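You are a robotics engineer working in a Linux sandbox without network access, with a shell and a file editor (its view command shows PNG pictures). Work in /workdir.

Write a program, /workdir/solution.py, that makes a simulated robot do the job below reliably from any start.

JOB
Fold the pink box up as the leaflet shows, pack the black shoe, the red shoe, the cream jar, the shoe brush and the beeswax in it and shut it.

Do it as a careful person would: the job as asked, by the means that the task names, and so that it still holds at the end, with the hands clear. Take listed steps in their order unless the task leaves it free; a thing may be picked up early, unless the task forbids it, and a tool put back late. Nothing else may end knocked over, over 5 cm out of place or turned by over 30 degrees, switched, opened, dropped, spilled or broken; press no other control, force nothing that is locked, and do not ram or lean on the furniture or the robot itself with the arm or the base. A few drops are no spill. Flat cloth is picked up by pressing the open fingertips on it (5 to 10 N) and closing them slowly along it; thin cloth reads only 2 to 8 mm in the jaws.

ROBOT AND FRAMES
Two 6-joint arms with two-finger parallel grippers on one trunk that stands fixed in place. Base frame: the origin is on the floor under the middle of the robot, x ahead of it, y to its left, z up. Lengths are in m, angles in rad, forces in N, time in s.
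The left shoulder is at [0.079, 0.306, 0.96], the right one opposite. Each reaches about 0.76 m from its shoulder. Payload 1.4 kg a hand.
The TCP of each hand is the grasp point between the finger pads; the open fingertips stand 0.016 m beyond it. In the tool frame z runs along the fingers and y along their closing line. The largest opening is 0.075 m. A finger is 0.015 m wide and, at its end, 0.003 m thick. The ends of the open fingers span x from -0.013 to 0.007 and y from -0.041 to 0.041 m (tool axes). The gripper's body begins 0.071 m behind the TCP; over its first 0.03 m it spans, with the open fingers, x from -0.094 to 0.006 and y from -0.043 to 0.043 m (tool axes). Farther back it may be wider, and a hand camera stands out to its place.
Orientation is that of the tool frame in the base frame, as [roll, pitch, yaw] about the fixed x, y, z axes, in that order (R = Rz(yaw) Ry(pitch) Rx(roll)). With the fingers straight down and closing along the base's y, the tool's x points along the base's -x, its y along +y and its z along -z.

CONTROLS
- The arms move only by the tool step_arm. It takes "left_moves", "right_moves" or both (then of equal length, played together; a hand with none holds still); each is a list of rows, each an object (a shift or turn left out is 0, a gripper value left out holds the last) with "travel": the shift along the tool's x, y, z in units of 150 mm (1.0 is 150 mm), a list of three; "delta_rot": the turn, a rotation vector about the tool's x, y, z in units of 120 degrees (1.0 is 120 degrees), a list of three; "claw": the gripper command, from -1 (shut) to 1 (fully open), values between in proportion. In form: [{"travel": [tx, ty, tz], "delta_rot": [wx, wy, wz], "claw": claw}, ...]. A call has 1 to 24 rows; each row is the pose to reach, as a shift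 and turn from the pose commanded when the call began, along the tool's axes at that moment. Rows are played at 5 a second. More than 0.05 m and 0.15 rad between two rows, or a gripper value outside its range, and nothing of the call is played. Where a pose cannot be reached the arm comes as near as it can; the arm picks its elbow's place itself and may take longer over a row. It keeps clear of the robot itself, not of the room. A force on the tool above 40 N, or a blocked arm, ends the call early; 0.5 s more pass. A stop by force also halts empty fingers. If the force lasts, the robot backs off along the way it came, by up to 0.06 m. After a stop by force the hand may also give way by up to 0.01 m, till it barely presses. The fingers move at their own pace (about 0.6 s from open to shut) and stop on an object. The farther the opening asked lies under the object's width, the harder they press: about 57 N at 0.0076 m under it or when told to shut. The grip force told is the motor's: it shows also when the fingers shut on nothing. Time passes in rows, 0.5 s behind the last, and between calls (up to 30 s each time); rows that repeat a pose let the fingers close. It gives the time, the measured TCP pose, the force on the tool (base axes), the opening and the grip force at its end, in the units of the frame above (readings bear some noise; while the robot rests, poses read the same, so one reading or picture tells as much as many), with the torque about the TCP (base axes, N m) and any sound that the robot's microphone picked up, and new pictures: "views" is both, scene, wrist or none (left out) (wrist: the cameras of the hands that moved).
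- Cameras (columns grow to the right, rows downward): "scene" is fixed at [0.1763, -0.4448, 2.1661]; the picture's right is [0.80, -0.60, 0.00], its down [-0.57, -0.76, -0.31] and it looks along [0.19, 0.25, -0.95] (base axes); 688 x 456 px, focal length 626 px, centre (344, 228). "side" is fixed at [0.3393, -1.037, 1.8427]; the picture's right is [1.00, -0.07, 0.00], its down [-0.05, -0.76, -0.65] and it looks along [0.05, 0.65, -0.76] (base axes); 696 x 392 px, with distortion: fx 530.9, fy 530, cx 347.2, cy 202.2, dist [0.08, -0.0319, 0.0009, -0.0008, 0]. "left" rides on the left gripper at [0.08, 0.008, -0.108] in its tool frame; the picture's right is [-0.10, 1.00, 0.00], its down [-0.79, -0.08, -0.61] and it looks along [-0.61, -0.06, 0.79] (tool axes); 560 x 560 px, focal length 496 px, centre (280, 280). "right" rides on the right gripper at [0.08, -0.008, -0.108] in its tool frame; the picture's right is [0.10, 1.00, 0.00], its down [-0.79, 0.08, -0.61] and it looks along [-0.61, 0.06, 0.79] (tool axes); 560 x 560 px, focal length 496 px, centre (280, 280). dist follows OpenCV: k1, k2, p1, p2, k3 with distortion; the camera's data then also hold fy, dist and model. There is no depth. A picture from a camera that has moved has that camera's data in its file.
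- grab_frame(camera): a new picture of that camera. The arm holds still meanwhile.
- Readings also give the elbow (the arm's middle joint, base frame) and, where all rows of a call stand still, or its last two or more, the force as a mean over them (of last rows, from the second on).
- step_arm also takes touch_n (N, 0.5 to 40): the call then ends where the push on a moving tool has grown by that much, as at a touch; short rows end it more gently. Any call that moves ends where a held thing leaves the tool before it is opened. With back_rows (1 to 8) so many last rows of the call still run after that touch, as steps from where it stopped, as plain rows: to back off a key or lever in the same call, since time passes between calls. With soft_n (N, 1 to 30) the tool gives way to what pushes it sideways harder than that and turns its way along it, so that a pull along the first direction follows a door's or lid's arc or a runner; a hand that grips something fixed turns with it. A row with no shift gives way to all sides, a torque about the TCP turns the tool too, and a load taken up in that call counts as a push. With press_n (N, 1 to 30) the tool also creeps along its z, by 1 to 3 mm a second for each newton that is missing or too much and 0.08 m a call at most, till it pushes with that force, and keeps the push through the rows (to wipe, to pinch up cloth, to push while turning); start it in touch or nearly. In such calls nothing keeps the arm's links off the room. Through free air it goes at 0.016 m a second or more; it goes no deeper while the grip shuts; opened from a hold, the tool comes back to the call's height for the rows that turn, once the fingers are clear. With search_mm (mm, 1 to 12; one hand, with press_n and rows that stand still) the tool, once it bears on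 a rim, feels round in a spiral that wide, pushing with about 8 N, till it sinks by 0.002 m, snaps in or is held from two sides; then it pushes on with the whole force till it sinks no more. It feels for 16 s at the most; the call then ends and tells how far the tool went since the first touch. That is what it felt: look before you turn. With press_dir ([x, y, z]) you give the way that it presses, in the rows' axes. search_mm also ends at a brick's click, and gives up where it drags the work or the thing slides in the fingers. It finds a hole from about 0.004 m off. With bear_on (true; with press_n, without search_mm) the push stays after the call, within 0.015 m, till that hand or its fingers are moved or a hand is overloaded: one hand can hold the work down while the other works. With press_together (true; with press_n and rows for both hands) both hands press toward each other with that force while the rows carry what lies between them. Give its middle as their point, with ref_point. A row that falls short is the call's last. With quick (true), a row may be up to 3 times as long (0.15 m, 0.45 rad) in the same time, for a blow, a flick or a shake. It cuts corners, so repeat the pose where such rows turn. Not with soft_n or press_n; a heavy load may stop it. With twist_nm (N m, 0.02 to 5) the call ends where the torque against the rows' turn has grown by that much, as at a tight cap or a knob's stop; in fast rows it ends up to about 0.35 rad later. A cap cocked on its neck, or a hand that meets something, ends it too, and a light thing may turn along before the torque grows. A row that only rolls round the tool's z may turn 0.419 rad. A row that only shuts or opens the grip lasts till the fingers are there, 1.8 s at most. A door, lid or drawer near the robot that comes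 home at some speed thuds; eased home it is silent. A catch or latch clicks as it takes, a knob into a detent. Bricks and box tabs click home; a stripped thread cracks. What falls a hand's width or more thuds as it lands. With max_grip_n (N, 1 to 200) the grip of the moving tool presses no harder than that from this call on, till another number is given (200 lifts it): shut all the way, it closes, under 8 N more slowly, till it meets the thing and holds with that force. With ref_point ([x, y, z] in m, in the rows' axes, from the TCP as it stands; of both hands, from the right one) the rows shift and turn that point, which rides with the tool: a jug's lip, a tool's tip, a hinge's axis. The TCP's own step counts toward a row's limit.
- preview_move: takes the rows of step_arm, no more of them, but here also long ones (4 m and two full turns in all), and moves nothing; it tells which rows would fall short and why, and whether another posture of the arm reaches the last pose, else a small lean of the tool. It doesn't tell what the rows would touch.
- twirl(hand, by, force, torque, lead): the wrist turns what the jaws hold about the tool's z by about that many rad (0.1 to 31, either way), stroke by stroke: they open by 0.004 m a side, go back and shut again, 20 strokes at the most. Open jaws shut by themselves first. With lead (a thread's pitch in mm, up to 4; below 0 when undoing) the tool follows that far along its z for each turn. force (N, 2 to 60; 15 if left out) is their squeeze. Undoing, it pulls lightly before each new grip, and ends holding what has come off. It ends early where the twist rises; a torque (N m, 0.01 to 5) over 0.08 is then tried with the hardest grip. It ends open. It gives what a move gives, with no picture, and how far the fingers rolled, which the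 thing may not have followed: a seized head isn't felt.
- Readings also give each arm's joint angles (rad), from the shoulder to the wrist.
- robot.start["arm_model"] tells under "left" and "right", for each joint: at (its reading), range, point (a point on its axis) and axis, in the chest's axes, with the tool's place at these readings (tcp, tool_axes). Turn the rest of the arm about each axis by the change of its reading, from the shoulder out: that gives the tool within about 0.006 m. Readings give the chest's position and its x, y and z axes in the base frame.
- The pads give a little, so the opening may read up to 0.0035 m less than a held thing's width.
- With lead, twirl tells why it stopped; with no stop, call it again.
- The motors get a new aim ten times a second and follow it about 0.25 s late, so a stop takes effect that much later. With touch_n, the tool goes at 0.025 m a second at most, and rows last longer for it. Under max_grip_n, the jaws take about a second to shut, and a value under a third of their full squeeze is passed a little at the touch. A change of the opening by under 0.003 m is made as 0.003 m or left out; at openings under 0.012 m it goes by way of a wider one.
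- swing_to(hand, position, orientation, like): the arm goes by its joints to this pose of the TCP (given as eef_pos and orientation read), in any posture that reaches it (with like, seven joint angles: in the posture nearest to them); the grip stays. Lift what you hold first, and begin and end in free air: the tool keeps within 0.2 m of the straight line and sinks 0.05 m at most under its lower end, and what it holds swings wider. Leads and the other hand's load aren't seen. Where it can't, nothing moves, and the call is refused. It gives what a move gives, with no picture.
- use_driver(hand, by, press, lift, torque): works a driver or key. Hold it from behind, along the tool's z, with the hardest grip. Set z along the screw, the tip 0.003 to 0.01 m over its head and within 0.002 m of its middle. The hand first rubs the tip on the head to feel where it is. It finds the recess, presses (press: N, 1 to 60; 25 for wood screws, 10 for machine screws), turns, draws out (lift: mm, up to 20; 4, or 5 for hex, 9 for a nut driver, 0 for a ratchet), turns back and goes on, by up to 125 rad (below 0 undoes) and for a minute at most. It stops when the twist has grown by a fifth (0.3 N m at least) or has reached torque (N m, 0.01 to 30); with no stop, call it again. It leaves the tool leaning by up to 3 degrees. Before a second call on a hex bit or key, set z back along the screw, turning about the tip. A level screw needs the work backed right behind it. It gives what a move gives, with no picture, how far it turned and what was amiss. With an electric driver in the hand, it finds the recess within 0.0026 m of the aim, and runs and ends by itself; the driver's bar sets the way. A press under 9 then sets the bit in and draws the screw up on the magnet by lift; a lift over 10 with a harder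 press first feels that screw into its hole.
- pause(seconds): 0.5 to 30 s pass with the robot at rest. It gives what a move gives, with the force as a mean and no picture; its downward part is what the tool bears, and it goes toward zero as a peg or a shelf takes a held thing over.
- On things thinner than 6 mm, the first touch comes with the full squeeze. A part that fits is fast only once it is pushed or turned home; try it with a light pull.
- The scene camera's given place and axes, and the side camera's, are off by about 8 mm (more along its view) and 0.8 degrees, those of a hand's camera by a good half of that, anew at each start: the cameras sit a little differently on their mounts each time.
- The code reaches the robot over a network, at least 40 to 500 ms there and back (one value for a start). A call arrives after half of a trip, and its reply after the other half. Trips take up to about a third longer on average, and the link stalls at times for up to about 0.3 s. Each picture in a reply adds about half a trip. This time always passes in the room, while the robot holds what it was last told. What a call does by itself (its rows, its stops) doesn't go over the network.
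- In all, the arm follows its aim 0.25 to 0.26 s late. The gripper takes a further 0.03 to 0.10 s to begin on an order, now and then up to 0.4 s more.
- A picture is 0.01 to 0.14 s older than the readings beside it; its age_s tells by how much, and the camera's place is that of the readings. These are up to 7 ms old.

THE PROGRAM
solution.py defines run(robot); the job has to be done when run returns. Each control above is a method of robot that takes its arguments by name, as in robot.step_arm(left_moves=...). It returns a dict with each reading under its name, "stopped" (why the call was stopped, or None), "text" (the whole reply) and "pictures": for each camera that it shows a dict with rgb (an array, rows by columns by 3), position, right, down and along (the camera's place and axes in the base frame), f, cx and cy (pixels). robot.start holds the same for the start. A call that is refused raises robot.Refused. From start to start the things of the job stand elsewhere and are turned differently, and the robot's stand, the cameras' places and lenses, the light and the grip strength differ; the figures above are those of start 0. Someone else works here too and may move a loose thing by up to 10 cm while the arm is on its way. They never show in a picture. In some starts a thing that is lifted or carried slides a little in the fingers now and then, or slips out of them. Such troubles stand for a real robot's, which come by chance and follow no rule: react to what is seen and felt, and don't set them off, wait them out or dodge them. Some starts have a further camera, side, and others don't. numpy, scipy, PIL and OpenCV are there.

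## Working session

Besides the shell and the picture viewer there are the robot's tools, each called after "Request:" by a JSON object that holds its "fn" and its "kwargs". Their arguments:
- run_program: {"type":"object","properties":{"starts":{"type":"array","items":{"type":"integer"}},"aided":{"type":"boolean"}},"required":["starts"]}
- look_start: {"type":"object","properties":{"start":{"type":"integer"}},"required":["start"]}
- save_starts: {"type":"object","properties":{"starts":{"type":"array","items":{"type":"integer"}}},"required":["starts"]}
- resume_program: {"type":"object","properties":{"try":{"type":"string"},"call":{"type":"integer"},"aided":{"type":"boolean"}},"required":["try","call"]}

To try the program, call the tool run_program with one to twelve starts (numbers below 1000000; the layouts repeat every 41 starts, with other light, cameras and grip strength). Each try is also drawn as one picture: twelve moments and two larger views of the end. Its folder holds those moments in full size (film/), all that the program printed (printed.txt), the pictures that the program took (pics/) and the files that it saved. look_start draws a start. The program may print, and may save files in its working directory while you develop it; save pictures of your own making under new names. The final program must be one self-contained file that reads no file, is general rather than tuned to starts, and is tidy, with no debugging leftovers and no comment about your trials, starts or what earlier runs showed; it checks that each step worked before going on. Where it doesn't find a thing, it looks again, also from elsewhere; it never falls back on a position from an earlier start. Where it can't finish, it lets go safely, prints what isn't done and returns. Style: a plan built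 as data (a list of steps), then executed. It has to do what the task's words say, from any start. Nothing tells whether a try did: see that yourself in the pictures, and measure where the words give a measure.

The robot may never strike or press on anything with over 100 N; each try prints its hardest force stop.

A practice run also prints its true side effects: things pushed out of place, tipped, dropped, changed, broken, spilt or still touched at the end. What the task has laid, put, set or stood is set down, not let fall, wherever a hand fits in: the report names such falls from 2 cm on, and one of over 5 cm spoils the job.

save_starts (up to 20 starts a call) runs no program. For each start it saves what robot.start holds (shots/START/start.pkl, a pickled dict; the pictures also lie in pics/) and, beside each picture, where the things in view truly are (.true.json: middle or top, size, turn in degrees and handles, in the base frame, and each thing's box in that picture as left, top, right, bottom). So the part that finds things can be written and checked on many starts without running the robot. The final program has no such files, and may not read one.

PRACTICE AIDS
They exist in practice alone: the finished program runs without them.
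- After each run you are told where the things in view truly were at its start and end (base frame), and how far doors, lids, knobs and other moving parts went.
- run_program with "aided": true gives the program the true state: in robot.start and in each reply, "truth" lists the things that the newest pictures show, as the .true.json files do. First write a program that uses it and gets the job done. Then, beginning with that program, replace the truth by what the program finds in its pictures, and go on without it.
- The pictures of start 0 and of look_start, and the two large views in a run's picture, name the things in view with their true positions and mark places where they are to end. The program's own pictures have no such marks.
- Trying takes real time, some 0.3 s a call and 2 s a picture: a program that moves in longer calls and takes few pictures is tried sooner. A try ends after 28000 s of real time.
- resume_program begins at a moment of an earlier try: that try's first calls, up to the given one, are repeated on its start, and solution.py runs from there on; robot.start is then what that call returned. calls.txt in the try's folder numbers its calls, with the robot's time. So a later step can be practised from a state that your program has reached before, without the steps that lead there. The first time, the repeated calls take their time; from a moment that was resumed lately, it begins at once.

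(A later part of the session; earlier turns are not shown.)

```bash
cd /workdir && cat > tk2.py <<'E'
import sys,re,glob
for run in sys.argv[1:]:
  for d in sorted(glob.glob(f'runs/{run}_start*' if ':' not in run else 'runs/%s_start%s'%tuple(run.split(':')))):
    L=open(d+'/log.txt').read().split('\n'); n=0; out=[]
    for i,l in enumerate(L):
        if 'lid felt' in l:
            n+=1
            if n==1:
                m=re.search(r'float64\(([-\d.]+)\), np.float64\(([-\d.]+)\)\) (.*)',l); b=re.search(r'BW(\d+) LID(\d+)',m[3])
                do=[x for x in L[:i] if x.startswith('== DO lid score')][-1]
                head='%s felt %.1f r%.0f seen %s %s'%(d[5:],float(m[1]),float(m[2]),180-int(b[1])-int(b[2]),do[do.index('Shoehorn')+9:])
        if n==1 and "('A'," in l:
            m=re.search(r"\('A', (\d+), '([-\d.]+) ([-\d.]+)'\).*P \[\s*([-\d.]+)\s+([-\d.]+)\s+([-\d.]+)\s*\]",l); B=L[i+1]
            b=re.search(r"tip \[\s*([-\d.]+)\s+([-\d.]+)\s*\] P \[\s*([-\d.]+)\s+([-\d.]+)\s+([-\d.]+)",B)
            g=lambda k: int((re.search(k+r'(-?\d+)',B) or [0,-99])[1])
            out.append((float(b[1]),'[%.0f/%d D%.1f x%.0f z%.0f p%.1f B%d F%d]'%(int(m[1])+float(m[2]),180-g('BW')-g('LID'),-float(m[6]),float(b[1]),float(b[2]),-float(b[3]),g('BW'),g('FLAP'))))
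        if n==1 and "('out'" in l: res=re.search(r"'out', ([\w.]+)",l)[1]
    if n:
        out=[o for i,(x,o) in enumerate(out) if not (x>30 and out[i+1][0]>30)]
        print(head,res,'tries',n,'\n   ',' '.join(out))
E
python3 tk2.py 108 107
```

```text
108_start127 felt 20.5 r41 seen 19 l{sense-1, along0, pitch-10} True tries 1 
    [24/23 D0.6 x52 z58 p-0.1 B91 F66] [24/24 D0.9 x4 z63 p-0.1 B91 F67] [24/24 D2.3 x-5 z57 p2.1 B91 F84] [24/24 D3.2 x-12 z53 p2.8 B91 F100] [23/24 D4.0 x-18 z50 p2.8 B90 F111] [20/21 D4.9 x-19 z43 p2.7 B90 F113] [17/17 D6.3 x-17 z36 p2.4 B91 F112] [16/15 D8.6 x-13 z32 p2.2 B91 F105] [16/15 D11.0 x-13 z32 p2.3 B91 F105] [16/15 D13.3 x-12 z32 p2.4 B91 F105] [14/12 D14.3 x-12 z32 p2.4 B91 F106] [8/7 D12.4 x-12 z32 p2.4 B90 F106]
108_start128 felt 24.4 r44 seen 24 l{sense-1, along0, pitch-20} True tries 1 
    [24/23 D3.8 x53 z58 p0.0 B91 F68] [24/22 D4.3 x4 z61 p-0.2 B91 F69] [23/22 D5.5 x-3 z57 p2.5 B91 F83] [23/22 D6.0 x-13 z50 p2.2 B90 F101] [23/22 D6.7 x-17 z50 p2.8 B90 F109] [19/18 D7.1 x-17 z41 p2.7 B90 F111] [16/14 D8.0 x-16 z34 p2.5 B91 F110] [15/13 D10.2 x-13 z32 p2.2 B91 F106] [16/13 D12.4 x-13 z32 p2.2 B91 F106] [15/13 D14.4 x-13 z32 p2.2 B91 F106] [11/9 D13.9 x-12 z32 p2.2 B90 F107]
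108_start132 felt 23.0 r44 seen 22 r{sense1, along0, pitch-20} True tries 1 
    [23/21 D2.7 x52 z60 p0.1 B91 F68] [23/22 D3.1 x5 z65 p0.7 B90 F68] [23/21 D4.1 x-4 z59 p2.3 B91 F86] [22/21 D4.0 x-12 z53 p2.6 B90 F102] [22/21 D4.4 x-17 z51 p3.1 B90 F110] [18/17 D4.7 x-17 z44 p3.1 B90 F112] [16/14 D5.6 x-16 z38 p2.8 B91 F111] [14/12 D7.4 x-13 z35 p2.3 B91 F106] [14/12 D8.9 x-13 z35 p2.3 B91 F106] [14/12 D10.3 x-13 z34 p2.3 B91 F106] [14/12 D11.9 x-13 z34 p2.3 B91 F106] [10/8 D11.2 x-13 z34 p2.3 B90 F107]
108_start135 felt 22.4 r45 seen 21 r{sense1, along0, pitch-20} False tries 4 
    [23/21 D2.9 x53 z59 p0.1 B91 F68] [23/21 D3.2 x2 z67 p0.2 B91 F69] [20/20 D2.6 x-6 z62 p2.4 B90 F82] [20/20 D1.5 x-6 z62 p2.4 B90 F82] [20/19 D0.4 x-6 z62 p2.4 B90 F82] [22/20 D-0.1 x-9 z63 p1.8 B87 F82] [22/19 D-0.3 x-15 z60 p2.7 B86 F92] [22/19 D0.5 x-20 z57 p3.1 B85 F100] [21/17 D1.4 x-22 z52 p2.8 B85 F96]
108_start137 felt 24.9 r42 seen 22 l{sense-1, along0, pitch-20} True tries 1 
    [24/20 D3.8 x52 z59 p-0.2 B91 F67] [24/20 D4.0 x3 z66 p0.1 B91 F67] [20/16 D3.3 x-6 z61 p2.1 B89 F81] [20/16 D2.0 x-7 z61 p2.0 B88 F81] [19/16 D0.4 x-7 z61 p1.9 B88 F81] [24/19 D-0.5 x-8 z62 p1.7 B85 F81] [23/18 D0.3 x-16 z60 p2.7 B85 F88] [23/17 D1.3 x-20 z57 p3.2 B85 F94] [19/14 D1.7 x-20 z50 p3.0 B85 F94] [17/11 D3.2 x-20 z44 p2.6 B86 F93] [14/9 D4.6 x-18 z42 p2.0 B86 F90] [14/8 D6.1 x-18 z42 p2.0 B86 F90] [10/6 D5.6 x-19 z42 p1.9 B86 F90]
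108_start139 felt 25.6 r42 seen 23 r{sense1, along0, pitch-10} False tries 4 
    [23/20 D4.4 x52 z58 p-0.1 B91 F68] [22/19 D4.3 x3 z64 p-0.1 B91 F68] [20/17 D4.1 x-6 z59 p1.8 B90 F80] [19/17 D2.4 x-6 z59 p1.8 B90 F80] [19/17 D1.2 x-6 z59 p1.8 B90 F80] [21/18 D-0.1 x-8 z59 p1.4 B87 F80] [25/18 D-0.7 x-9 z60 p1.2 B86 F80] [24/17 D1.1 x-20 z58 p1.3 B85 F81] [22/15 D1.5 x-24 z56 p2.0 B85 F84]
108_start140 felt 23.8 r44 seen 24 l{sense-1, along0, pitch0} True tries 1 
    [24/24 D3.7 x54 z55 p0.1 B91 F68] [23/24 D3.8 x4 z67 p0.7 B90 F68] [23/24 D4.8 x-4 z60 p2.7 B90 F86] [23/24 D5.2 x-13 z56 p3.0 B90 F102] [22/23 D5.7 x-17 z54 p3.6 B90 F111] [19/19 D6.6 x-18 z46 p3.1 B90 F112] [16/16 D7.1 x-16 z39 p2.7 B90 F111] [14/14 D9.1 x-12 z36 p2.5 B91 F104] [14/14 D10.8 x-12 z36 p2.5 B91 F104] [14/14 D12.4 x-12 z36 p2.4 B91 F104] [14/14 D14.0 x-12 z36 p2.5 B91 F104] [14/13 D15.7 x-12 z36 p2.5 B91 F104]
108_start142 felt 23.3 r43 seen 21 l{sense-1, along0, pitch-30} True tries 1 
    [23/21 D3.4 x54 z60 p0.3 B91 F66] [22/20 D3.2 x6 z62 p0.6 B91 F66] [22/21 D4.2 x-6 z54 p1.4 B90 F90] [22/21 D4.4 x-13 z52 p2.6 B90 F101] [22/20 D4.5 x-17 z50 p3.2 B91 F109] [19/17 D5.2 x-17 z44 p3.3 B91 F110] [16/14 D6.0 x-16 z37 p3.2 B91 F109] [14/12 D7.7 x-14 z34 p2.5 B91 F106] [14/12 D9.5 x-14 z34 p2.4 B91 F106] [15/12 D11.5 x-14 z34 p2.4 B91 F106] [14/12 D12.8 x-14 z33 p2.3 B91 F106] [14/11 D14.4 x-14 z33 p2.3 B91 F106]
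108_start185 felt 24.0 r47 seen 22 l{sense-1, along0, pitch-10} True tries 1 
    [23/20 D2.9 x52 z58 p0.0 B91 F69] [22/19 D2.8 x1 z65 p-0.1 B91 F69] [21/18 D2.5 x-7 z60 p1.9 B90 F85] [20/18 D1.6 x-7 z60 p1.9 B90 F85] [21/18 D0.5 x-7 z60 p1.8 B90 F85] [22/19 D-0.2 x-7 z60 p1.8 B89 F85] [22/19 D-0.4 x-14 z58 p3.0 B87 F95] [22/18 D-0.0 x-20 z56 p3.1 B85 F99] [19/15 D-0.6 x-21 z49 p2.7 B85 F97] [16/12 D0.4 x-20 z43 p2.4 B86 F94] [13/9 D0.9 x-19 z41 p1.6 B86 F91] [12/9 D1.3 x-19 z41 p1.6 B86 F90] [12/9 D2.2 x-19 z41 p1.6 B86 F90] [11/8 D2.0 x-19 z41 p1.6 B86 F90]
108_start201 felt 24.5 r45 seen 23 r{sense1, along0, pitch0} True tries 1 
    [24/23 D3.5 x53 z56 p0.4 B91 F67] [24/24 D4.0 x5 z67 p1.1 B90 F69] [23/24 D5.2 x-4 z59 p2.0 B90 F89] [22/22 D5.2 x-11 z53 p2.2 B90 F102] [21/22 D5.3 x-16 z52 p3.2 B90 F112] [18/17 D5.3 x-16 z45 p3.2 B91 F113] [16/15 D6.6 x-15 z40 p2.7 B91 F112] [14/13 D8.2 x-10 z36 p2.7 B91 F104] [14/13 D9.9 x-10 z36 p2.7 B91 F104] [15/13 D11.7 x-10 z36 p2.7 B91 F104] [14/13 D13.2 x-10 z36 p2.8 B91 F105] [9/8 D12.1 x-10 z36 p2.7 B90 F106]
107_start125 felt 23.2 r43 seen 22 l{sense-1, along0, pitch-20} True tries 1 
    [24/22 D3.3 x52 z60 p0.2 B91 F68] [24/22 D3.7 x5 z64 p0.3 B90 F68] [24/23 D5.3 x-4 z58 p2.0 B90 F86] [23/22 D6.1 x-12 z54 p2.8 B90 F100] [22/22 D6.4 x-17 z52 p3.5 B90 F110] [19/18 D7.0 x-17 z44 p3.3 B90 F111] [15/13 D7.7 x-16 z36 p2.5 B91 F110] [15/12 D9.9 x-13 z34 p2.2 B91 F105] [15/12 D12.1 x-13 z34 p2.2 B91 F105] [10/7 D11.4 x-13 z34 p2.2 B91 F107]
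107_start127 felt 18.5 r47 seen 15 l{sense-1, along0, pitch-10} False tries 2 
    [21/17 D-0.7 x53 z58 p0.0 B91 F67] [21/17 D-0.7 x-0 z67 p-0.3 B91 F67] [21/17 D-0.7 x-0 z67 p-0.4 B91 F67] [21/17 D-0.6 x-1 z67 p-0.4 B91 F67] [21/17 D-0.6 x-1 z67 p-0.4 B91 F67] [21/17 D-0.6 x-1 z67 p-0.4 B91 F67] [18/16 D-0.8 x-8 z62 p1.7 B90 F70] [18/16 D-0.8 x-8 z62 p1.7 B90 F70] [18/16 D-0.8 x-8 z62 p1.7 B90 F70] [18/16 D-0.9 x-8 z62 p1.7 B90 F70] [18/16 D-0.9 x-8 z62 p1.7 B90 F70] [18/15 D-0.5 x-12 z58 p3.1 B89 F79] [18/15 D-0.5 x-12 z58 p3.1 B89 F79] [18/15 D-0.5 x-12 z58 p3.1 B89 F79] [18/15 D-0.6 x-12 z58 p3.1 B89 F79] [18/15 D-0.6 x-12 z58 p3.1 B89 F79] [18/15 D0.5 x-13 z58 p4.5 B89 F79] [18/15 D0.5 x-13 z58 p4.5 B89 F79] [18/15 D0.5 x-13 z58 p4.5 B89 F79] [18/15 D0.5 x-13 z58 p4.5 B89 F79] [18/15 D0.5 x-13 z58 p4.5 B89 F79] [18/15 D3.8 x-13 z57 p5.5 B89 F79] [19/15 D6.9 x-12 z57 p5.7 B89 F80] [19/14 D8.5 x-12 z57 p5.7 B90 F80] [19/15 D10.1 x-12 z57 p5.7 B90 F80] [20/15 D12.6 x-11 z57 p5.7 B90 F80] [20/15 D14.8 x-11 z57 p5.8 B90 F80]
107_start129 felt 23.7 r43 seen 21 r{sense1, along0, pitch-30} True tries 1 
    [24/22 D4.3 x54 z59 p0.0 B91 F66] [23/21 D4.3 x6 z62 p0.3 B91 F67] [23/21 D5.7 x-4 z56 p2.3 B90 F85] [23/21 D6.1 x-12 z52 p2.6 B90 F101] [22/20 D6.3 x-16 z50 p3.3 B90 F109] [19/17 D6.8 x-17 z42 p3.1 B90 F111] [16/13 D7.7 x-15 z35 p3.0 B91 F107] [15/12 D10.2 x-13 z33 p2.3 B91 F106] [16/12 D12.7 x-13 z33 p2.4 B91 F106] [16/12 D15.1 x-13 z33 p2.3 B91 F106] [18/12 D18.2 x-13 z33 p2.4 B91 F106] [17/12 D20.5 x-13 z33 p2.4 B91 F106]
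107_start130 felt 24.7 r43 seen 23 l{sense-1, along0, pitch-10} True tries 1 
    [22/20 D4.2 x53 z59 p0.0 B91 F67] [22/20 D4.2 x1 z66 p-0.1 B90 F68] [20/18 D4.3 x-5 z60 p2.1 B89 F80] [20/18 D3.1 x-6 z60 p2.1 B89 F80] [20/18 D2.3 x-6 z60 p2.1 B89 F80] [21/18 D1.6 x-6 z60 p2.0 B88 F80] [21/18 D1.7 x-6 z60 p2.0 B88 F80] [21/18 D2.2 x-12 z58 p3.3 B88 F94] [21/18 D2.2 x-12 z58 p3.3 B88 F94] [21/18 D2.3 x-12 z58 p3.3 B88 F94] [21/18 D2.3 x-12 z58 p3.3 B88 F94] [21/18 D2.2 x-12 z58 p3.3 B88 F94] [20/17 D2.6 x-17 z54 p3.5 B85 F101] [20/17 D2.7 x-17 z54 p3.5 B85 F101] [18/15 D3.9 x-17 z49 p3.7 B85 F102] [14/10 D3.9 x-16 z41 p3.1 B86 F102] [13/10 D5.0 x-13 z39 p2.8 B86 F97] [13/10 D6.0 x-13 z39 p2.8 B86 F97] [12/9 D6.9 x-13 z39 p2.8 B87 F97] [12/9 D7.7 x-13 z39 p2.9 B87 F96] [12/8 D8.3 x-12 z39 p3.0 B87 F95]
107_start131 felt 24.3 r44 seen 23 r{sense1, along0, pitch-20} True tries 1 
    [24/21 D3.5 x53 z59 p0.2 B91 F67] [24/22 D3.9 x4 z64 p0.3 B90 F68] [23/22 D5.0 x-3 z58 p2.1 B90 F82] [23/22 D5.5 x-12 z54 p2.6 B90 F99] [22/21 D5.8 x-17 z50 p2.9 B90 F108] [19/18 D6.7 x-17 z44 p2.9 B90 F109] [16/14 D7.4 x-16 z36 p2.3 B90 F108] [14/13 D9.6 x-14 z34 p1.8 B91 F105] [15/13 D11.4 x-14 z34 p1.8 B91 F105] [15/13 D13.4 x-14 z34 p1.8 B91 F105] [15/12 D15.3 x-14 z34 p1.9 B91 F106] [10/7 D14.0 x-14 z34 p1.8 B91 F107]
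107_start133 felt 20.6 r43 seen 19 l{sense-1, along0, pitch-20} True tries 1 
    [24/22 D3.4 x53 z60 p0.1 B91 F68] [24/23 D4.3 x5 z62 p0.3 B90 F69] [24/22 D6.2 x-2 z57 p2.4 B90 F83] [24/22 D7.1 x-11 z51 p2.7 B90 F101] [22/21 D7.4 x-15 z48 p3.1 B90 F109] [18/16 D7.5 x-16 z39 p2.7 B91 F112] [15/13 D8.3 x-14 z32 p2.4 B90 F108] [15/12 D10.6 x-12 z31 p2.0 B91 F106] [16/12 D12.9 x-12 z31 p2.0 B91 F106] [16/12 D15.2 x-12 z31 p2.0 B91 F107] [13/9 D16.1 x-12 z31 p2.0 B91 F107] [14/9 D17.3 x-12 z31 p2.0 B91 F107]
107_start136 felt 24.7 r43 seen 23 l{sense-1, along0, pitch-20} True tries 1 
    [24/21 D3.1 x54 z59 p-0.0 B91 F68] [24/21 D3.8 x5 z63 p0.1 B91 F69] [23/21 D4.8 x-4 z58 p2.4 B91 F84] [23/21 D5.3 x-12 z53 p2.7 B90 F100] [22/21 D5.7 x-17 z51 p3.2 B90 F108] [19/17 D6.7 x-17 z44 p3.3 B90 F109] [15/13 D6.7 x-16 z36 p2.7 B91 F109] [15/13 D9.3 x-13 z34 p2.5 B91 F105] [15/13 D11.4 x-13 z34 p2.5 B91 F105] [15/13 D13.0 x-13 z34 p2.4 B91 F105] [15/13 D15.0 x-13 z34 p2.4 B91 F105] [15/12 D16.9 x-13 z34 p2.4 B91 F105]
107_start144 felt 23.9 r45 seen 24 l{sense-1, along0, pitch0} True tries 1 
    [24/23 D3.4 x52 z55 p-0.3 B91 F68] [22/21 D3.2 x6 z65 p0.8 B91 F71] [21/20 D3.3 x-5 z61 p2.7 B90 F91] [21/20 D2.5 x-5 z61 p2.6 B90 F91] [20/20 D1.6 x-5 z61 p2.6 B90 F91] [21/20 D1.6 x-5 z61 p2.5 B90 F91] [21/20 D1.6 x-5 z62 p2.7 B90 F91] [21/19 D2.1 x-12 z58 p3.5 B86 F101] [21/19 D2.2 x-12 z57 p3.5 B86 F101] [21/19 D2.2 x-12 z57 p3.4 B86 F101] [21/19 D2.1 x-12 z57 p3.4 B86 F101] [21/19 D2.1 x-12 z57 p3.4 B86 F101] [20/17 D2.6 x-16 z54 p3.9 B85 F108] [16/14 D2.6 x-16 z46 p3.8 B85 F109] [14/11 D3.2 x-16 z40 p3.0 B86 F109] [13/11 D3.9 x-13 z38 p2.6 B86 F105] [13/11 D5.3 x-13 z38 p2.6 B86 F105] [13/11 D6.3 x-13 z38 p2.6 B86 F104] [13/10 D7.4 x-13 z38 p2.7 B86 F104] [11/8 D7.9 x-12 z38 p2.7 B86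 F103]
```

```bash
cd /workdir && grep -n "^==\|Setback\|REFUSED" runs/108_start143/log.txt | cut -c1-170 | tail -42; echo; grep -n "^==\|Setback\|REFUSED\|gripped\|astride\|look" runs/108_start146/log.txt | awk '/STAGE 8/{f=1} f' | sed -E 's/ (FL|FR|BL|BR|FW|WT|IW|SL|SR|WL|WR|BW|LID|FLAP)-?[0-9]+//g' | cut -c1-170 | tail -62
```

```text
81:== DO right side score 15 at [367.4  60.6  58.2] SideStroke l{sense-1, along0, pitch0} Hold r{}
98:== DO left side score 14 at [368.   60.9  58.2] Clamp l{sense1, along0, pitch0}
110:== DO right side score 14 at [369.4  64.5  58.7] Clamp l{sense-1, along0, pitch0}
122:== STAGE 3 fold the four ears in
124:== DO left front ear score 22 at [370.4  63.1  58.9] Grip r{pitch-120, sense-1, ahead0} Hold l{}
137:== station [370.  15.   0.] 2.51
138:== leg [370.4  63.3  58.8] [370.  15.   0.] 13 of 13 left
139:== aside black shoe 6 left [523. 270.   0.] [ 319. -279.  120.]
148:== leg [370.4  63.   58.8] [370.  15.   0.] 13 of 13 left
154:== DO left back ear score 19 at [371.   17.1   0. ] Grip l{pitch90, sense1, ahead50} Hold r{}
166:== DO right front ear score 17 at [364.   22.    0.3] Grip r{pitch75, sense-1, ahead0} Hold l{}
178:== DO right back ear score 22 at [363.3  22.6   0.3] Grip l{pitch-60, sense1, ahead0} Hold r{}
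189:== STAGE 4 fold the front wall up, over and into its slots
191:== DO front wall score 13 at [362.8  23.1   0.3] Roll r{sense1, along0, pitch0} Hold l{}
224:== STAGE 5 raise the back wall with the lid
226:== DO back wall score 22 at [364.2  20.    0.3] LidStroke l{sense-1, along-60, pitch0} FrontPinch r{}
239:== STAGE 6 fold the lid's wings in
241:== station [410. -65.  45.] 0.18
242:== leg [367.2  18.    0. ] [410. -65.  45.] 10 of 10 right
248:== DO right wing score 11 at [411.5 -61.9  44.9] Grip l{pitch40, sense1, ahead0} FrontPinch r{}
261:== station [430. -15. 105.] 0.35
262:== leg [412.6 -63.1  44.4] [430. -15. 105.] 18 of 18 right
269:Setback: the arms cannot reach what is to be done
274:== DO left wing score 14 at [429.5 -13.7 104.9] Grip r{pitch-20, sense-1, ahead25} FrontPinch l{}
286:== STAGE 7 fold the lid's flap in
288:== station [410. -45. 150.] 0.66
289:== leg [429.7 -12.2 104.7] [410. -45. 150.] 16 of 16 left
295:== DO lid flap score 14 at [411.8 -45.7 149.7] Grip r{pitch-30, sense-1, ahead50} FrontPinch l{}
306:== STAGE 8 pack the things
308:== DO red shoe score 22 at [412.9 -45.8 149.8] Grasp r{}(0, 0, 0) c0 Grasp r{}(0, 0, 0) c4
319:== DO cream jar score 17 at [412.8 -45.5 149.8] Grasp r{}(0, -30, 0) c3 Grasp r{}(0, -30, 0) c6
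329:== DO beeswax score 17 at [412.7 -45.4 149.7] Grasp r{}(90, 0, 0) c1 Grasp r{}(90, 0, 0) c4
340:== DO shoe brush score 14 at [412.8 -45.3 149.8] Grasp r{}(0, -15, 0) c2 Grasp r{}(0, -15, 0) c5
351:Setback: there is no place for the box at which the arms can go on
355:Setback: there is no place for the box at which the arms can go on
359:Setback: there is no place for the box at which the arms can go on
363:Setback: there is no place for the box at which the arms can go on
367:Setback: there is no place for the box at which the arms can go on
371:Setback: there is no place for the box at which the arms can go on
375:Setback: there is no place for the box at which the arms can go on
379:Setback: there is no place for the box at which the arms can go on
383:Setback: there is no place for the box at which the arms can go on

383:== aside beeswax 14 right [ 624. -465.  165.] [ 323. -410.   60.]
384:== DO black shoe score 12 at [451.1  29.7 127.7] Grasp l{}(0, -45, 0) c20 Grasp l{}(0, -45, 0) c8
385:  look black shoe 0.69 [-3.  2.  0.] 47
386:  707 astride miss [0.  2.  0.3] P [ 0.9 -0.1 -0.4] g75.1/0
387:  708 gripped miss [5.9 0.3 5.3] P [-1.4  0.   0.4] g0.0/41
388:Setback: the black shoe is not between the jaws
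393:== aside black shoe 4 left [ 714.  149. -122.] [523. 315.   0.]
394:== aside beeswax 14 right [ 624. -465.  165.] [ 323. -410.   60.]
395:== DO black shoe score 12 at [451.1  29.6 127.7] Grasp l{}(0, -45, -23) c24 Grasp l{}(0, -45, -23) c12
396:  look black shoe 0.67 [-3.  2.  0.] 48
397:  728 astride miss [0.2 1.8 3.2] P [ 0.8 -0.1 -1. ] g75.1/0
398:  729 gripped miss [0.4 2.3 1.4] P [-0.7  0.2 -0. ] g0.2/0
399:Setback: the black shoe is not between the jaws
404:== aside black shoe 4 left [ 720.  144. -116.] [523. 315.   0.]
405:== aside beeswax 14 right [ 624. -465.  165.] [ 323. -410.   60.]
406:== station [470.    0.  127.5] 0.82
407:== leg [450.9  29.4 127.7] [470.    0.  127.5] 3 of 3 left
414:== aside black shoe 4 left [ 720.  144. -116.] [523. 315.   0.]
415:== aside beeswax 14 right [ 624. -465.  165.] [ 323. -410.   60.]
416:== DO black shoe score 12 at [472.    1.  127.9] Grasp l{}(0, -45, -23) c24 Grasp l{}(0, -45, -23) c12
417:  look black shoe 0.67 [-3.  2.  0.] 47
418:  757 astride miss [0.1 0.9 0.4] P [ 0.2 -0.1 -0.2] g75.1/0
419:  758 gripped miss [2.9 2.3 0.6] P [-1.6 -0.2  0.8] g0.0/41
420:Setback: the black shoe is not between the jaws
425:== aside black shoe 4 left [ 734.  140. -120.] [523. 315.   0.]
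426:== aside beeswax 14 right [ 624. -465.  165.] [ 323. -410.   60.]
427:== DO black shoe score 12 at [471.8   0.9 127.7] Grasp l{}(0, -45, -23) c24 Grasp l{}(0, -45, -23) c12
428:  look black shoe 0.67 [-3.  3.  0.] 48
429:  774 astride miss [-2.   1.  -1.4] P [-0.3  0.2  0.1] g75.1/0
430:  775 gripped miss [0.1 1.  1.3] P [-0.4  0.2 -0.1] g0.0/41
431:Setback: the black shoe is not between the jaws
436:== aside black shoe 4 left [ 744.  136. -124.] [523. 315.   0.]
437:== aside beeswax 14 right [ 625. -465.  165.] [ 323. -410.   60.]
438:== station [450.  -30.  127.5] 0.81
439:== leg [471.7   0.7 127.8] [450.  -30.  127.5] 3 of 3 left
446:== aside black shoe 4 left [ 744.  136. -124.] [523. 315.   0.]
447:== aside beeswax 14 right [ 624. -465.  165.] [ 323. -410.   60.]
448:== DO black shoe score 12 at [451.4 -27.9 127.7] Grasp l{}(0, -45, -23) c24 Grasp l{}(0, -45, -23) c12
449:  look black shoe 0.66 [-2.  2.  0.] 47
450:  805 astride miss [ 0.5  0.9 -1.1] P [-0.3 -0.3  0.3] g74.7/0
451:  806 gripped miss [ 4.1 -0.3  1.5] P [-2.1 -0.   1. ] g0.9/0
452:Setback: the black shoe is not between the jaws
457:== aside beeswax 14 right [ 624. -465.  165.] [ 323. -410.   60.]
458:== station [490.  -40.  127.5] 0.31
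459:== leg [451.3 -27.9 127.7] [490.  -40.  127.5] 4 of 4 left
465:== aside beeswax 14 right [ 624. -465.  165.] [ 323. -410.   60.]
466:== DO beeswax score 12 at [492.5 -39.4 127.1] Grasp r{}(0, -30, 0) c3 Grasp r{}(0, -30, 0) c6
467:  look beeswax 0.89 [-3. -2.  2.] 50
468:  838 astride miss [ 0.6 -1.5  0.9] P [ 0.2  0.1 -0.2] g59.6/0
469:  839 gripped miss [ 0.4 -1.8 -2.2] P [-0.4  0.1  0.8] g29.5/16
470:  look beeswax 0.90 [ 2.   2.  -1.7] 30
472:  look beeswax 0.94 [ 1. -3.  0.] 51
476:== station [480.  -75.  127.5] 0.81
477:== leg [492.5 -39.4 127.1] [480.  -75.  127.5] 3 of 3 left
484:== DO beeswax score 17 at [482.5 -72.6 127.2] Grasp r{}(90, 0, 0) c1 Grasp r{}(90, 0, 0) c4
485:  look beeswax 0.89 [-1.  0.  2.] 78
486:  look beeswax 0.89 [ 0.  0. -4.] 65
487:  878 astride miss [ 1.3 -0.1 -1.6] P [-0.  -0.   1.1] g74.5/0
488:  879 gripped miss [-1.   0.1 -3.3] P [-0.1 -0.1  2.6] g50.0/16
489:  look beeswax 0.94 [ -1.    3.  180.1] 58
491:  look beeswax 0.82 [  2.   -3.  179.8] 69
496:Setback: there is no place for the box at which the arms can go on
```

```bash
cd /workdir && grep -h -B2 "found no way" runs/108_start*/log.txt | grep -v "^--" | cut -c1-150 | grep -v "Setback" | head -70
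```

```text
  survey [402.6 -74.9 150. ] SL93 SR93 FL86 FR91 BL92 BR90 FW90 WT80 IW100 BW31 WL88 WR92 | 399 -78 z741 yaw149 t0 WL87 WR87 missing [] sho[7 2] bee[7
== DO lid flap score 16 at [402.6 -74.9 150. ] Grip r{pitch-15, sense-1, ahead25} FrontPinch l{}
  REFUSED 603 swing_to it found no way there; nothing moved
CHECKPOINT 0604 call 604 t1182 cpu62
== DO lid flap score 15 at [402.6 -74.8 150. ] Grip r{pitch-15, sense-1, ahead25} FrontPinch l{}
  REFUSED 605 swing_to it found no way there; nothing moved
  survey [ 402.4 -119.1  150.4] SL93 SR93 FL86 FR91 BL92 BR90 FW90 WT80 IW100 BW31 WL89 WR92 | 398 -122 z741 yaw150 t0 WL87 WR87 missing [] sho[7 2] b
== DO lid flap score 17 at [ 402.4 -119.1  150.4] Grip r{pitch-15, sense-1, ahead25} FrontPinch l{}
  REFUSED 618 swing_to it found no way there; nothing moved
CHECKPOINT 0619 call 619 t1208 cpu64
== DO lid flap score 17 at [ 402.5 -119.   150.4] Grip r{pitch-15, sense-1, ahead25} FrontPinch l{}
  REFUSED 620 swing_to it found no way there; nothing moved
  survey [382.3 118.8  29.7] SL93 SR94 FL92 FR90 BL90 BR90 FW90 WT80 IW100 BW32 LID6 WL92 WR94 | 382 120 z741 yaw30 t0 WL87 WR88 missing [] cre[-1 -1]
== DO lid flap score 18 at [382.3 118.8  29.7] Grip l{pitch15, sense1, ahead0} FrontPinch r{}
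  REFUSED 576 swing_to it found no way there; nothing moved
CHECKPOINT 0577 call 577 t1023 cpu65
== DO lid flap score 18 at [383.  118.6  29.8] Grip l{pitch15, sense1, ahead0} FrontPinch r{}
  REFUSED 578 swing_to it found no way there; nothing moved
    see 39 right 0.95
    see 42 right 1.00
  REFUSED 43 swing_to it found no way there; nothing moved
  survey [ 355.6 -161.6   -4. ]  | 353 -163 z741 yaw-4 t0  missing ['red shoe'] bla[ 3 -4] cre[ 1 -1] sho[ 1 -1] bee[ 2 -2] red[ 0 -1]
== STAGE 1 bring the things within reach
  REFUSED 106 swing_to it found no way there; nothing moved
  survey [ 329.4 -158.     7.2]  | 335 -161 z741 yaw8 t0  missing [] bla[-2  1] red[-3  2] cre[-7  0] sho[-7  0] bee[-7  1]
== STAGE 1 bring the things within reach
  REFUSED 60 swing_to it found no way there; nothing moved
  80 down miss [ 4.1 -1.2  3.1] P [ 0.1 -0.3 -1.6] g37.0/16 
  look black shoe 0.54 [   4.   -1. -184.] 41
  REFUSED 87 swing_to it found no way there; nothing moved
== station [320.  135.   67.5] 2.56
== leg [ 329.5 -157.9    7.2] [325.  120.   62.9] 27 of 29 [(array([133., 175.]), 0), (array([ 100., -140.]), 30)]
  REFUSED 89 swing_to it found no way there; nothing moved
== station [360.  135.   67.5] 2.55
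== leg [ 329.5 -157.8    7.3] [325.  120.   62.9] 27 of 30 [(array([133., 175.]), 0), (array([ 100., -140.]), 30)]
  REFUSED 91 swing_to it found no way there; nothing moved
  survey [416.9 102.8  90. ] SL92 SR92 FL90 FR92 BL90 BR91 FW90 WT80 IW100 BW41 | 425 103 z741 yaw90 t0 BR89 missing [] sho[-7  1] bee[-7  0] cre[-7  
== DO right wing score 12 at [416.9 102.8  90. ] Grip l{pitch20, sense1, ahead0} FrontPinch r{}
  REFUSED 715 swing_to it found no way there; nothing moved
== station [417.7 103.   90. ] 0.27
== DO right wing score 12 at [417.7 103.   90. ] Grip l{pitch20, sense1, ahead0} FrontPinch r{}
  REFUSED 717 swing_to it found no way there; nothing moved
  survey [418.8 147.7  37.5] SL93 SR92 FL83 FR92 BL91 BR91 FW90 WT80 IW100 BW32 LID4 WL87 WR92 | 423 146 z741 yaw38 t0 BW35 WL88 WR87 missing [] sho[-
== DO lid flap score 17 at [418.8 147.7  37.5] Grip l{pitch15, sense1, ahead0} FrontPinch r{}
  REFUSED 818 swing_to it found no way there; nothing moved
CHECKPOINT 0819 call 819 t1564 cpu92
== DO lid flap score 16 at [418.6 147.3  37.4] Grip l{pitch15, sense1, ahead0} FrontPinch r{}
  REFUSED 820 swing_to it found no way there; nothing moved
```

```bash
cd /workdir && grep -n "black\|bla\[" runs/108_start146/log.txt | sed -E 's/ (FL|FR|BL|BR|FW|WT|IW|SL|SR|WL|WR|BW|LID|FLAP)-?[0-9]+//g' | awk '!/survey/ || NR%6==0' | cut -c1-200 | head -32; grep -n "gripped" runs/108_start146/log.txt | cut -c1-80; cat src/d_things.py | head -60; cat lk.py
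```

```text
45:  survey [ 394.6 -140.5  100.9]  | 397 -134 z742 yaw101 t0  missing [] bla[  2 -11] red[ 3 -6] cre[-4 -7] sho[-4 -6] bee[-3 -9]
129:  survey [387.3 122.5  75.4] | 388 127 z741 yaw76 t0 missing [] bla[  2 -11] red[ 3 -5] cre[-4 -6] sho[-4 -6] bee[-3 -9]
213:  survey [391.   48.1 179.6] | 391 55 z742 yaw-180 t0  missing [] bla[  3 -11] red[ 4 -6] cre[-3 -6] sho[-3 -6] bee[-2 -9]
275:  survey [458.8  32.7  74.5] | 457 38 z741 yaw75 t0 missing [] bla[  2 -11] red[ 3 -5] cre[-4 -6] sho[-4 -5] bee[-3 -8]
299:== aside black shoe -1 left [ 659.  170. -141.] [348. 290. 120.]
313:== aside black shoe -0 left [ 659.  170. -141.] [348. 290. 120.]
317:== DO black shoe score 12 at [451.9  27.4  22.4] Grasp l{}(0, -30, -23) c15 Grasp l{}(0, -30, -23) c10
318:  look black shoe 0.65 [-2.  3.  4.] 55
321:Setback: the black shoe is not between the jaws
325:== aside black shoe 1 left [ 675.  163. -126.] [348. 290. 120.]
329:== DO black shoe score 12 at [452.3  27.5  22.4] Grasp l{}(0, -30, -23) c15 Grasp l{}(0, -30, -23) c10
330:  look black shoe 0.65 [ 0. -1. -1.] 64
333:Setback: the black shoe is not between the jaws
337:== aside black shoe 1 left [ 696.  161. -116.] [348. 290. 120.]
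355:== aside black shoe 1 left [ 697.  162. -116.] [348. 290. 120.]
369:== aside black shoe 4 left [ 697.  162. -116.] [523. 315.   0.]
382:== aside black shoe 4 left [ 697.  162. -116.] [523. 315.   0.]
384:== DO black shoe score 12 at [451.1  29.7 127.7] Grasp l{}(0, -45, 0) c20 Grasp l{}(0, -45, 0) c8
385:  look black shoe 0.69 [-3.  2.  0.] 47
388:Setback: the black shoe is not between the jaws
393:== aside black shoe 4 left [ 714.  149. -122.] [523. 315.   0.]
395:== DO black shoe score 12 at [451.1  29.6 127.7] Grasp l{}(0, -45, -23) c24 Grasp l{}(0, -45, -23) c12
396:  look black shoe 0.67 [-3.  2.  0.] 48
399:Setback: the black shoe is not between the jaws
404:== aside black shoe 4 left [ 720.  144. -116.] [523. 315.   0.]
414:== aside black shoe 4 left [ 720.  144. -116.] [523. 315.   0.]
416:== DO black shoe score 12 at [472.    1.  127.9] Grasp l{}(0, -45, -23) c24 Grasp l{}(0, -45, -23) c12
417:  look black shoe 0.67 [-3.  2.  0.] 47
420:Setback: the black shoe is not between the jaws
425:== aside black shoe 4 left [ 734.  140. -120.] [523. 315.   0.]
427:== DO black shoe score 12 at [471.8   0.9 127.7] Grasp l{}(0, -45, -23) c24 Grasp l{}(0, -45, -23) c12
428:  look black shoe 0.67 [-3.  3.  0.] 48
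306:  571 gripped miss [ 0.3  0.3 -1.8] P [0.1 0.4 0.5] g42.5/16 FL90 FW89 WT79 
320:  596 gripped miss [ 2.5 -1.4  2.5] P [ 0.1  0.4 -0.2] g0.0/41 SR89 FR90 BR8
332:  613 gripped miss [ 4.2 -1.2  2. ] P [-1.3  0.2  0.6] g0.0/12 SR89 FR90 BR8
361:  658 gripped miss [-0.6  0.4 -0.4] P [0.1 0.  0.1] g38.2/16 SR89 FL90 FR90 
374:  682 gripped miss [ 0.   1.9 -1.4] P [-1.  -0.1  1.6] g25.6/16 BL84 WL87 FL
387:  708 gripped miss [5.9 0.3 5.3] P [-1.4  0.   0.4] g0.0/41 SL89 SR89 FL90 F
398:  729 gripped miss [0.4 2.3 1.4] P [-0.7  0.2 -0. ] g0.2/0 SL89 SR89 FL90 FR
419:  758 gripped miss [2.9 2.3 0.6] P [-1.6 -0.2  0.8] g0.0/41 SL88 SR89 FL90 F
430:  775 gripped miss [0.1 1.  1.3] P [-0.4  0.2 -0.1] g0.0/41 SL88 SR89 FL90 F
451:  806 gripped miss [ 4.1 -0.3  1.5] P [-2.1 -0.   1. ] g0.9/0 SL88 FL90 FR90
469:  839 gripped miss [ 0.4 -1.8 -2.2] P [-0.4  0.1  0.8] g29.5/16 SL88 BL84 WL
488:  879 gripped miss [-1.   0.1 -3.3] P [-0.1 -0.1  2.6] g50.0/16 BL84 BW32 WL
# ---------------------------------------------------------------- seeing the table and what stands on it

def _prism(outline, *heights):
    return [(x, y, z) for x, y in outline for z in heights]


def _oblong(half_length, half_width):
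    return [(half_length, half_width), (-half_length, half_width), (-half_length, -half_width), (half_length, -half_width)]


def _circle(radius):
    return [(radius * cos(angle), radius * sin(angle)) for angle in range(0, 360, 15)]


def _symmetric(half):
    return half + [(x, -y) for x, y in half]


# A colour is ranges of redness, yellowness and brightness, against the table's.
SHOE = (_prism([(-54, 6), (-44, 13), (20, 19), (42, 12), (56, -3), (44, -18), (24, -22), (-44, -12), (-54, -6)], 3, 12)
        + _prism(_symmetric([(-57, 3), (-45, 13), (5, 14), (32, 4)]), 27))
INSOLE = (((0.01, 0.14), (-0.09, 0.06), (0.55, 9)),
          [_prism(_symmetric([(-54, 7), (-44, 14), (-14, 15)]), 27), _prism(_symmetric([(-8, 15), (3, 12), (14, 7)]), 27)])
LABEL = (((-0.06, 0.09), (-0.1, 0.1), (0.5, 9)), [_prism(_circle(17), 30)])

# Each thing's telling colour, the part that has it, the patches on top that have another, and its symmetry in degrees.
LOOKS = {"black shoe": (((-1, 0.1), (-1, 1), (-1, 0.56)), SHOE, INSOLE, 360),
         "red shoe": (((0.26, 1), (-0.2, 0.15), (0.1, 9)), SHOE, INSOLE, 360),
         "cream jar": (((-0.1, 0.25), (0.065, 1), (0.15, 9)), _prism(_circle(22), 22, 30), LABEL, 1),
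         "shoe brush": (((0.04, 0.2), (0.08, 0.28), (0.4, 9)), _prism(_oblong(42, 13), 12, 25), (None, []), 180),
         "beeswax": (((0, 0.22), (0.27, 1), (0.15, 9)), _prism(_oblong(25, 15), 0, 22), (None, []), 180)}
SURE = {"black shoe": 0.42, "red shoe": 0.4, "cream jar": 0.36, "shoe brush": 0.6, "beeswax": 0.6}     # matches good enough
LIKELY = {name: 0.7 * match for name, match in SURE.items()}                                        # where a thing is expected

# The leaflet leans back; three of its drawings tell its place (up its face, and to the left).
LEAFLET_FACE = ry(-58)
LEAFLET_DRAWINGS = np.array([[(44, 200), (81, 149), (67, 109), (20, 159)], [(43, 80), (86, 21), (69, -26), (13, 33)],
                             [(78, -106), (78, -145), (12, -145), (12, -106)]])
LEAFLET = np.r_[apply(LEAFLET_FACE, grid(np.linspace(0, 297, 16), np.linspace(-212, 212, 22), [0])),
                grid(range(20, 161, 20), (-212, 212), [0])]


def from_above(view, world, image, xs, ys, height=0.0):
    """An image resampled on a level plane over the table, its rows along x."""
    points = np.stack(np.meshgrid(xs, ys, [TABLE + height], indexing="ij"), -1)[:, :, 0]
    pixels = view.pixels(apply(inverse(world.camera(view)), points)).astype(np.float32)
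    return cv2.remap(image, pixels[..., 0], pixels[..., 1], cv2.INTER_LINEAR)


def match_thing(view, world, name, centre, reach, yaws, grain, floor):
    """The best match (0 to 1) of a thing's look round a place, and the thing's pose there."""
    colour, body, (patch_colour, patches), _ = LOOKS[name]
    half, height = int((THINGS[name][0] / 2 + 28) / grain), floor + THINGS[name][2] - 3
    steps = np.arange(-half - reach // grain, half + reach // grain + 1) * grain
    in_view, coloured, pale = (from_above(view, world, image, centre[0] + steps, centre[1] + steps, height)
                               for image in (view.unhidden, view.votes(colour), view.votes(patch_colour or colour)))
    eye = world.camera(view)[:3, 3] - (*centre, TABLE)

    def drawn(points, yaw):
        rays = apply(shift(z=floor) @ rz(yaw), points) - eye
from vdev import *
def thing_overlay(v,W,name,poses,k=1):
    im=overlay(v,W,k); tc=inverse(W.camera(v))
    for pose,col in zip(poses,[(255,255,0),(0,200,255),(255,0,255)]):
        if pose is None: continue
        pts=v.pixels(apply(tc@pose,LOOKS[name][1])); cv2.polylines(im,[cv2.convexHull(np.round(pts*k).astype(np.int32))],True,col,1,cv2.LINE_AA)
    return im
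if __name__=='__main__':
    I=[]
    for a in sys.argv[2:]:
        r,s,c=map(int,a.split(':')); v,W,d=V(r,s,c); name=sys.argv[1]
        exp=d['things'].get(name); sc,seen=see_thing(v,W,name,[exp[:2,3]],26); print(a,d['camera'],'%.2f'%sc,place_of(exp),None if seen is None else place_of(seen))
        I.append(thing_overlay(v,W,name,[exp,seen])[::-1,::-1])
    mont(I,min(len(I),3),size=(460,460))
```

```bash
cd /workdir && ls runs/108_start146/ | grep view_0[56] | tr '\n' ' '; sed -n 317,334p runs/108_start146/log.txt | sed -E 's/ (FL|FR|BL|BR|FW|WT|IW|SL|SR|WL|WR|BW|LID|FLAP)-?[0-9]+//g' | cut -c1-170; for s in 132 140 137 135; do echo -- $s; grep -B7 "not between\|slipped from\|came down on" runs/108_start$s/log.txt | sed -E 's/ (FL|FR|BL|BR|FW|WT|IW|SL|SR|WL|WR|BW|LID|FLAP)-?[0-9]+//g' | grep -v "see \|CHECK"| cut -c1-170; done
```

```text
view_0501.pkl view_0509.pkl view_0521.pkl view_0525.pkl view_0535.pkl view_0540.pkl view_0545.pkl view_0556.pkl view_0559.pkl view_0564.pkl view_0576.pkl view_0581.pkl view_0584.pkl view_0588.pkl view_0605.pkl view_0609.pkl view_0622.pkl view_0625.pkl view_0636.pkl view_0639.pkl view_0648.pkl view_0651.pkl view_0655.pkl view_0665.pkl view_0670.pkl view_0673.pkl view_0676.pkl view_0689.pkl view_0694.pkl view_0697.pkl == DO black shoe score 12 at [451.9  27.4  22.4] Grasp l{}(0, -30, -23) c15 Grasp l{}(0, -30, -23) c10
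  look black shoe 0.65 [-2.  3.  4.] 55
  595 astride miss [ 1.5 -0.9  2.8] P [ 1.   0.1 -0.9] g74.9/0
  596 gripped miss [ 2.5 -1.4  2.5] P [ 0.1  0.4 -0.2] g0.0/41
Setback: the black shoe is not between the jaws
    see 605 scene 0.82
  survey [452.3  27.5  22.4] | 449 33 z741 yaw23 t0 missing [] bla[  1 -10] red[ 3 -5] sho[-4 -5] bee[-3 -8] cre[ 1 -4]
CHECKPOINT 0605 call 605 t1108 cpu68
== aside black shoe 1 left [ 675.  163. -126.] [348. 290. 120.]
== aside red shoe -1 left [480. 309.   4.] [523. 315.   0.]
== aside shoe brush 14 right [ 361. -489.    2.] [ 323. -410.   90.]
== aside beeswax 14 right [ 625. -466.  165.] [ 348. -410.    0.]
== DO black shoe score 12 at [452.3  27.5  22.4] Grasp l{}(0, -30, -23) c15 Grasp l{}(0, -30, -23) c10
  look black shoe 0.65 [ 0. -1. -1.] 64
  612 astride miss [ 0.3 -0.7  1.6] P [ 0.3  0.2 -0.3] g75.1/0
  613 gripped miss [ 4.2 -1.2  2. ] P [-1.3  0.2  0.6] g0.0/12
Setback: the black shoe is not between the jaws
    see 622 scene 0.80
-- 132
  620 hold miss [-0.5 -0.3  0.1] P [ 0.2  0.2 -0. ] g8.6/58
  survey [384.   75.1  22.3] | 378 76 z741 yaw23 t0 missing [] cre[ 0 -1] sho[ 0 -2] bee[ 1 -3] bla[ 4 -4] red[ 0 -1]
== DO red shoe score 18 at [384.   75.1  22.3] Grasp r{}(0, -30, 0) c3 Grasp r{}(0, -30, 0) c6
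  look red shoe 0.68 [-1. -3.  0.] 65
  633 astride miss [1.6 0.1 1.1] P [ 0.1 -0.2 -0.4] g74.9/0
  634 gripped miss [-1.5  0.1 -1.6] P [-0.2  0.1  0.7] g0.0/0
Setback: the red shoe is not between the jaws
-- 140
== station [360.  60.  60.] 2.47
== leg [ 385.8 -257.6   10.3] [364.8   0.5  50.7] 14 of 17 [(array([ 85., 252.]), 0), (array([-100., -140.]), 0)]
== aside red shoe 14 right [385. 194.  86.] [ 225. -525.   90.]
  look red shoe 0.67 [ 1. -3.  0.] 52
  62 astride miss [-2.4  0.9  0.1] P [ 0.  -0.2  0.1] g75.1/0 
  63 gripped miss [-2.5  0.1 -1.5] P [-0.2 -0.5  0.5] g0.0/0 
Setback: the red shoe is not between the jaws
-- 137
== leg [385.1 -98.2 108.2] [400.  15.  15.] 27 of 27 left
== aside red shoe 13 left [298. 289. -11.] [287. 367.   0.]
  look red shoe 0.60 [-1.  2. -2.] 78
  look red shoe 0.55 [ 1. -1.  2.] 65
  233 astride miss [-0.4 -0.3 -0.5] P [0.2 0.1 0.4] g75.1/0
  234 gripped miss [-0.8  0.1 -0.6] P [0.2 0.1 0.6] g38.3/18
  !! 236 stopped in row 16 (left hand): the held thing left the tool; the commanded pose is now the measured one
Setback: the red shoe slipped from the jaws
-- 135
== STAGE 2 fold up the sides
== station [ 370. -105.  105.] 2.78
== leg [ 398.  -118.6    3. ] [ 374.  -106.9   90.4] 19 of 22 [(array([105.,  88.]), 15), (array([-100., -140.]), 0)]
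== aside black shoe 14 right [414. 233.  86.] [ 446. -402.   90.]
  look black shoe 0.54 [ 2. -3.  0.] 49
  63 astride miss [ 6.9  9.4 19.3] P [ 0.3  1.  -2.7] g75.1/0 
Setback: the fingers came down on the black shoe
```

```bash
cd /workdir && cat > gs.py <<'E'
import sys,re,glob,collections
C=collections.defaultdict(list)
for run in sys.argv[1:]:
  for d in sorted(glob.glob(f'runs/{run}_start*')):
    L=open(d+'/log.txt').read().split('\n'); kind=None;name=None
    for i,l in enumerate(L):
        m=re.match(r'== DO (\w+ ?\w*) score .*?Grasp (\w)\{\}(\(.*?\)) c(\d+)',l)
        if m: name,kind=m[1],m[3]+' c'+m[4]
        elif l.startswith('== DO') or l.startswith('== leg'): kind='aside'
        if l.startswith('== aside') and kind=='aside': name=re.match(r'== aside (\D+) -?\d',l)[1]
        if ' gripped ' in l:
            g=re.search(r'g([\d.]+)/(\d+)',l); nxt=' '.join(L[i+1:i+4])
            C[(name.split()[-1],kind)].append(g[1]+('!' if 'not between' in nxt else 's' if 'left the tool' in nxt or 'slipped' in nxt else ''))
for k in sorted(C):
    if k[0]=='shoe': print(k,' '.join(C[k]))
E
python3 gs.py 104 105 106 107 108; python3 lk.py "black shoe" 108:146:588 108:146:609
```

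```text
108:146:588 left 0.65 [ 659.  170. -141.] [ 657.  173. -137.]
108:146:609 left 0.65 [ 675.  163. -126.] [ 675.  162. -127.]Traceback (most recent call last):
  File "/workdir/gs.py", line 13, in <module>
    C[(name.split()[-1],kind)].append(g[1]+('!' if 'not between' in nxt else 's' if 'left the tool' in nxt or 'slipped' in nxt else ''))
                                      ~^^^
TypeError: 'NoneType' object is not subscriptable
```

View /workdir/v/a.png

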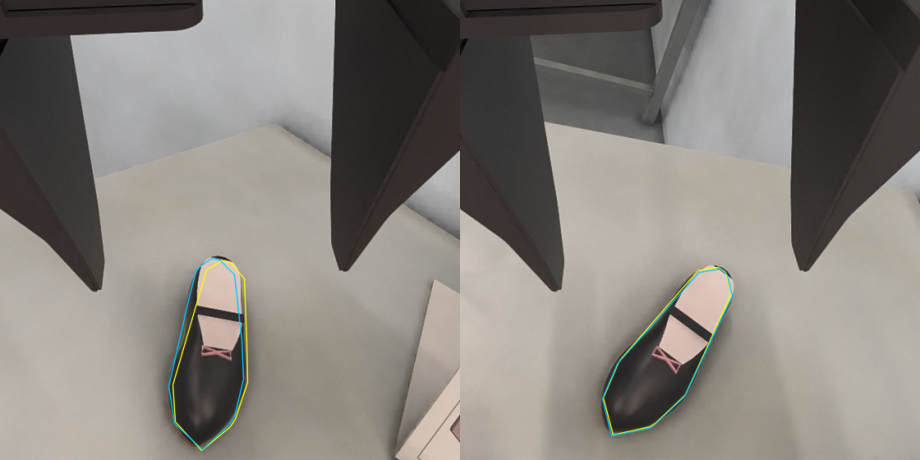

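```bash
cd /workdir && sed -i 's/            g=re.search(r.g(\[\\d.\]+)\/(\\d+).,l); nxt/            g=re.search(r"g(-?[\\d.]+)\/(-?\\d+)",l); nxt/' gs.py && python3 gs.py 104 105 106 107 108; python3 t_hope.py; grep -n "THINGS = " -A2 src/*.py
```

```text
21 red shoe [195. 190. 101.] raw -9 room 7
25 black shoe [ 669.  199. -101.] raw 5 room 22
37 red shoe [190. 173.  96.] raw -21 room 6
src/a_geom.py:24:THINGS = {"black shoe": (112, 45, 30), "red shoe": (112, 45, 30), "cream jar": (44, 44, 30),
src/a_geom.py-25-          "shoe brush": (85, 26, 26), "beeswax": (50, 30, 22)}
src/a_geom.py-26-ROUNDNESS = {"black shoe": 2.5, "red shoe": 2.5, "cream jar": 2}       # the norm in which an outline is a circleTraceback (most recent call last):
  File "/workdir/gs.py", line 13, in <module>
    C[(name.split()[-1],kind)].append(g[1]+('!' if 'not between' in nxt else 's' if 'left the tool' in nxt or 'slipped' in nxt else ''))
                                      ~^^^
TypeError: 'NoneType' object is not subscriptable
```

```bash
cd /workdir && python3 - <<'E'
s=open('gs.py').read()
s=s.replace("if ' gripped ' in l:","if ' gripped miss' in l:").replace(r"r'g([\d.]+)/(\d+)'",r"r'g(-?[\d.]+)/(-?\d+)'")
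open('gs.py','w').write(s)
E
python3 gs.py 104 105 106 107 108; python3 - <<'E'
import json,numpy as np
for n in range(41):
    T = {t['name']: t for t in json.load(open(f'/workdir/shots/{n}/pics/000_scene.true.json'))['things']}
    for k in ("black shoe","red shoe","cream jar","shoe brush","beeswax"):
        if k in T:
            x,y=np.array(T[k]['centre'][:2])*1000
            r=min(np.hypot(x-60,y-300),np.hypot(x-60,y+300))
            if r>545: print(n,k,round(x),round(y),round(r),T[k]['yaw'])
E
```

```text
0 shoe brush 709 -358 652 -76.0
3 black shoe 668 235 611 -164.0
3 beeswax 681 -281 621 173.0
6 cream jar 662 -381 607 91.0
7 shoe brush 620 -454 581 -61.0
10 shoe brush 638 -334 579 178.0
20 cream jar 617 -480 585 -115.0
23 black shoe 658 181 610 130.0
23 beeswax 628 -458 590 169.0
25 black shoe 669 199 617 169.0
29 red shoe 621 138 584 -114.0
38 shoe brush 690 -385 636 -152.0Traceback (most recent call last):
  File "/workdir/gs.py", line 13, in <module>
    C[(name.split()[-1],kind)].append(g[1]+('!' if 'not between' in nxt else 's' if 'left the tool' in nxt or 'slipped' in nxt else ''))
                                      ~^^^
TypeError: 'NoneType' object is not subscriptable
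```

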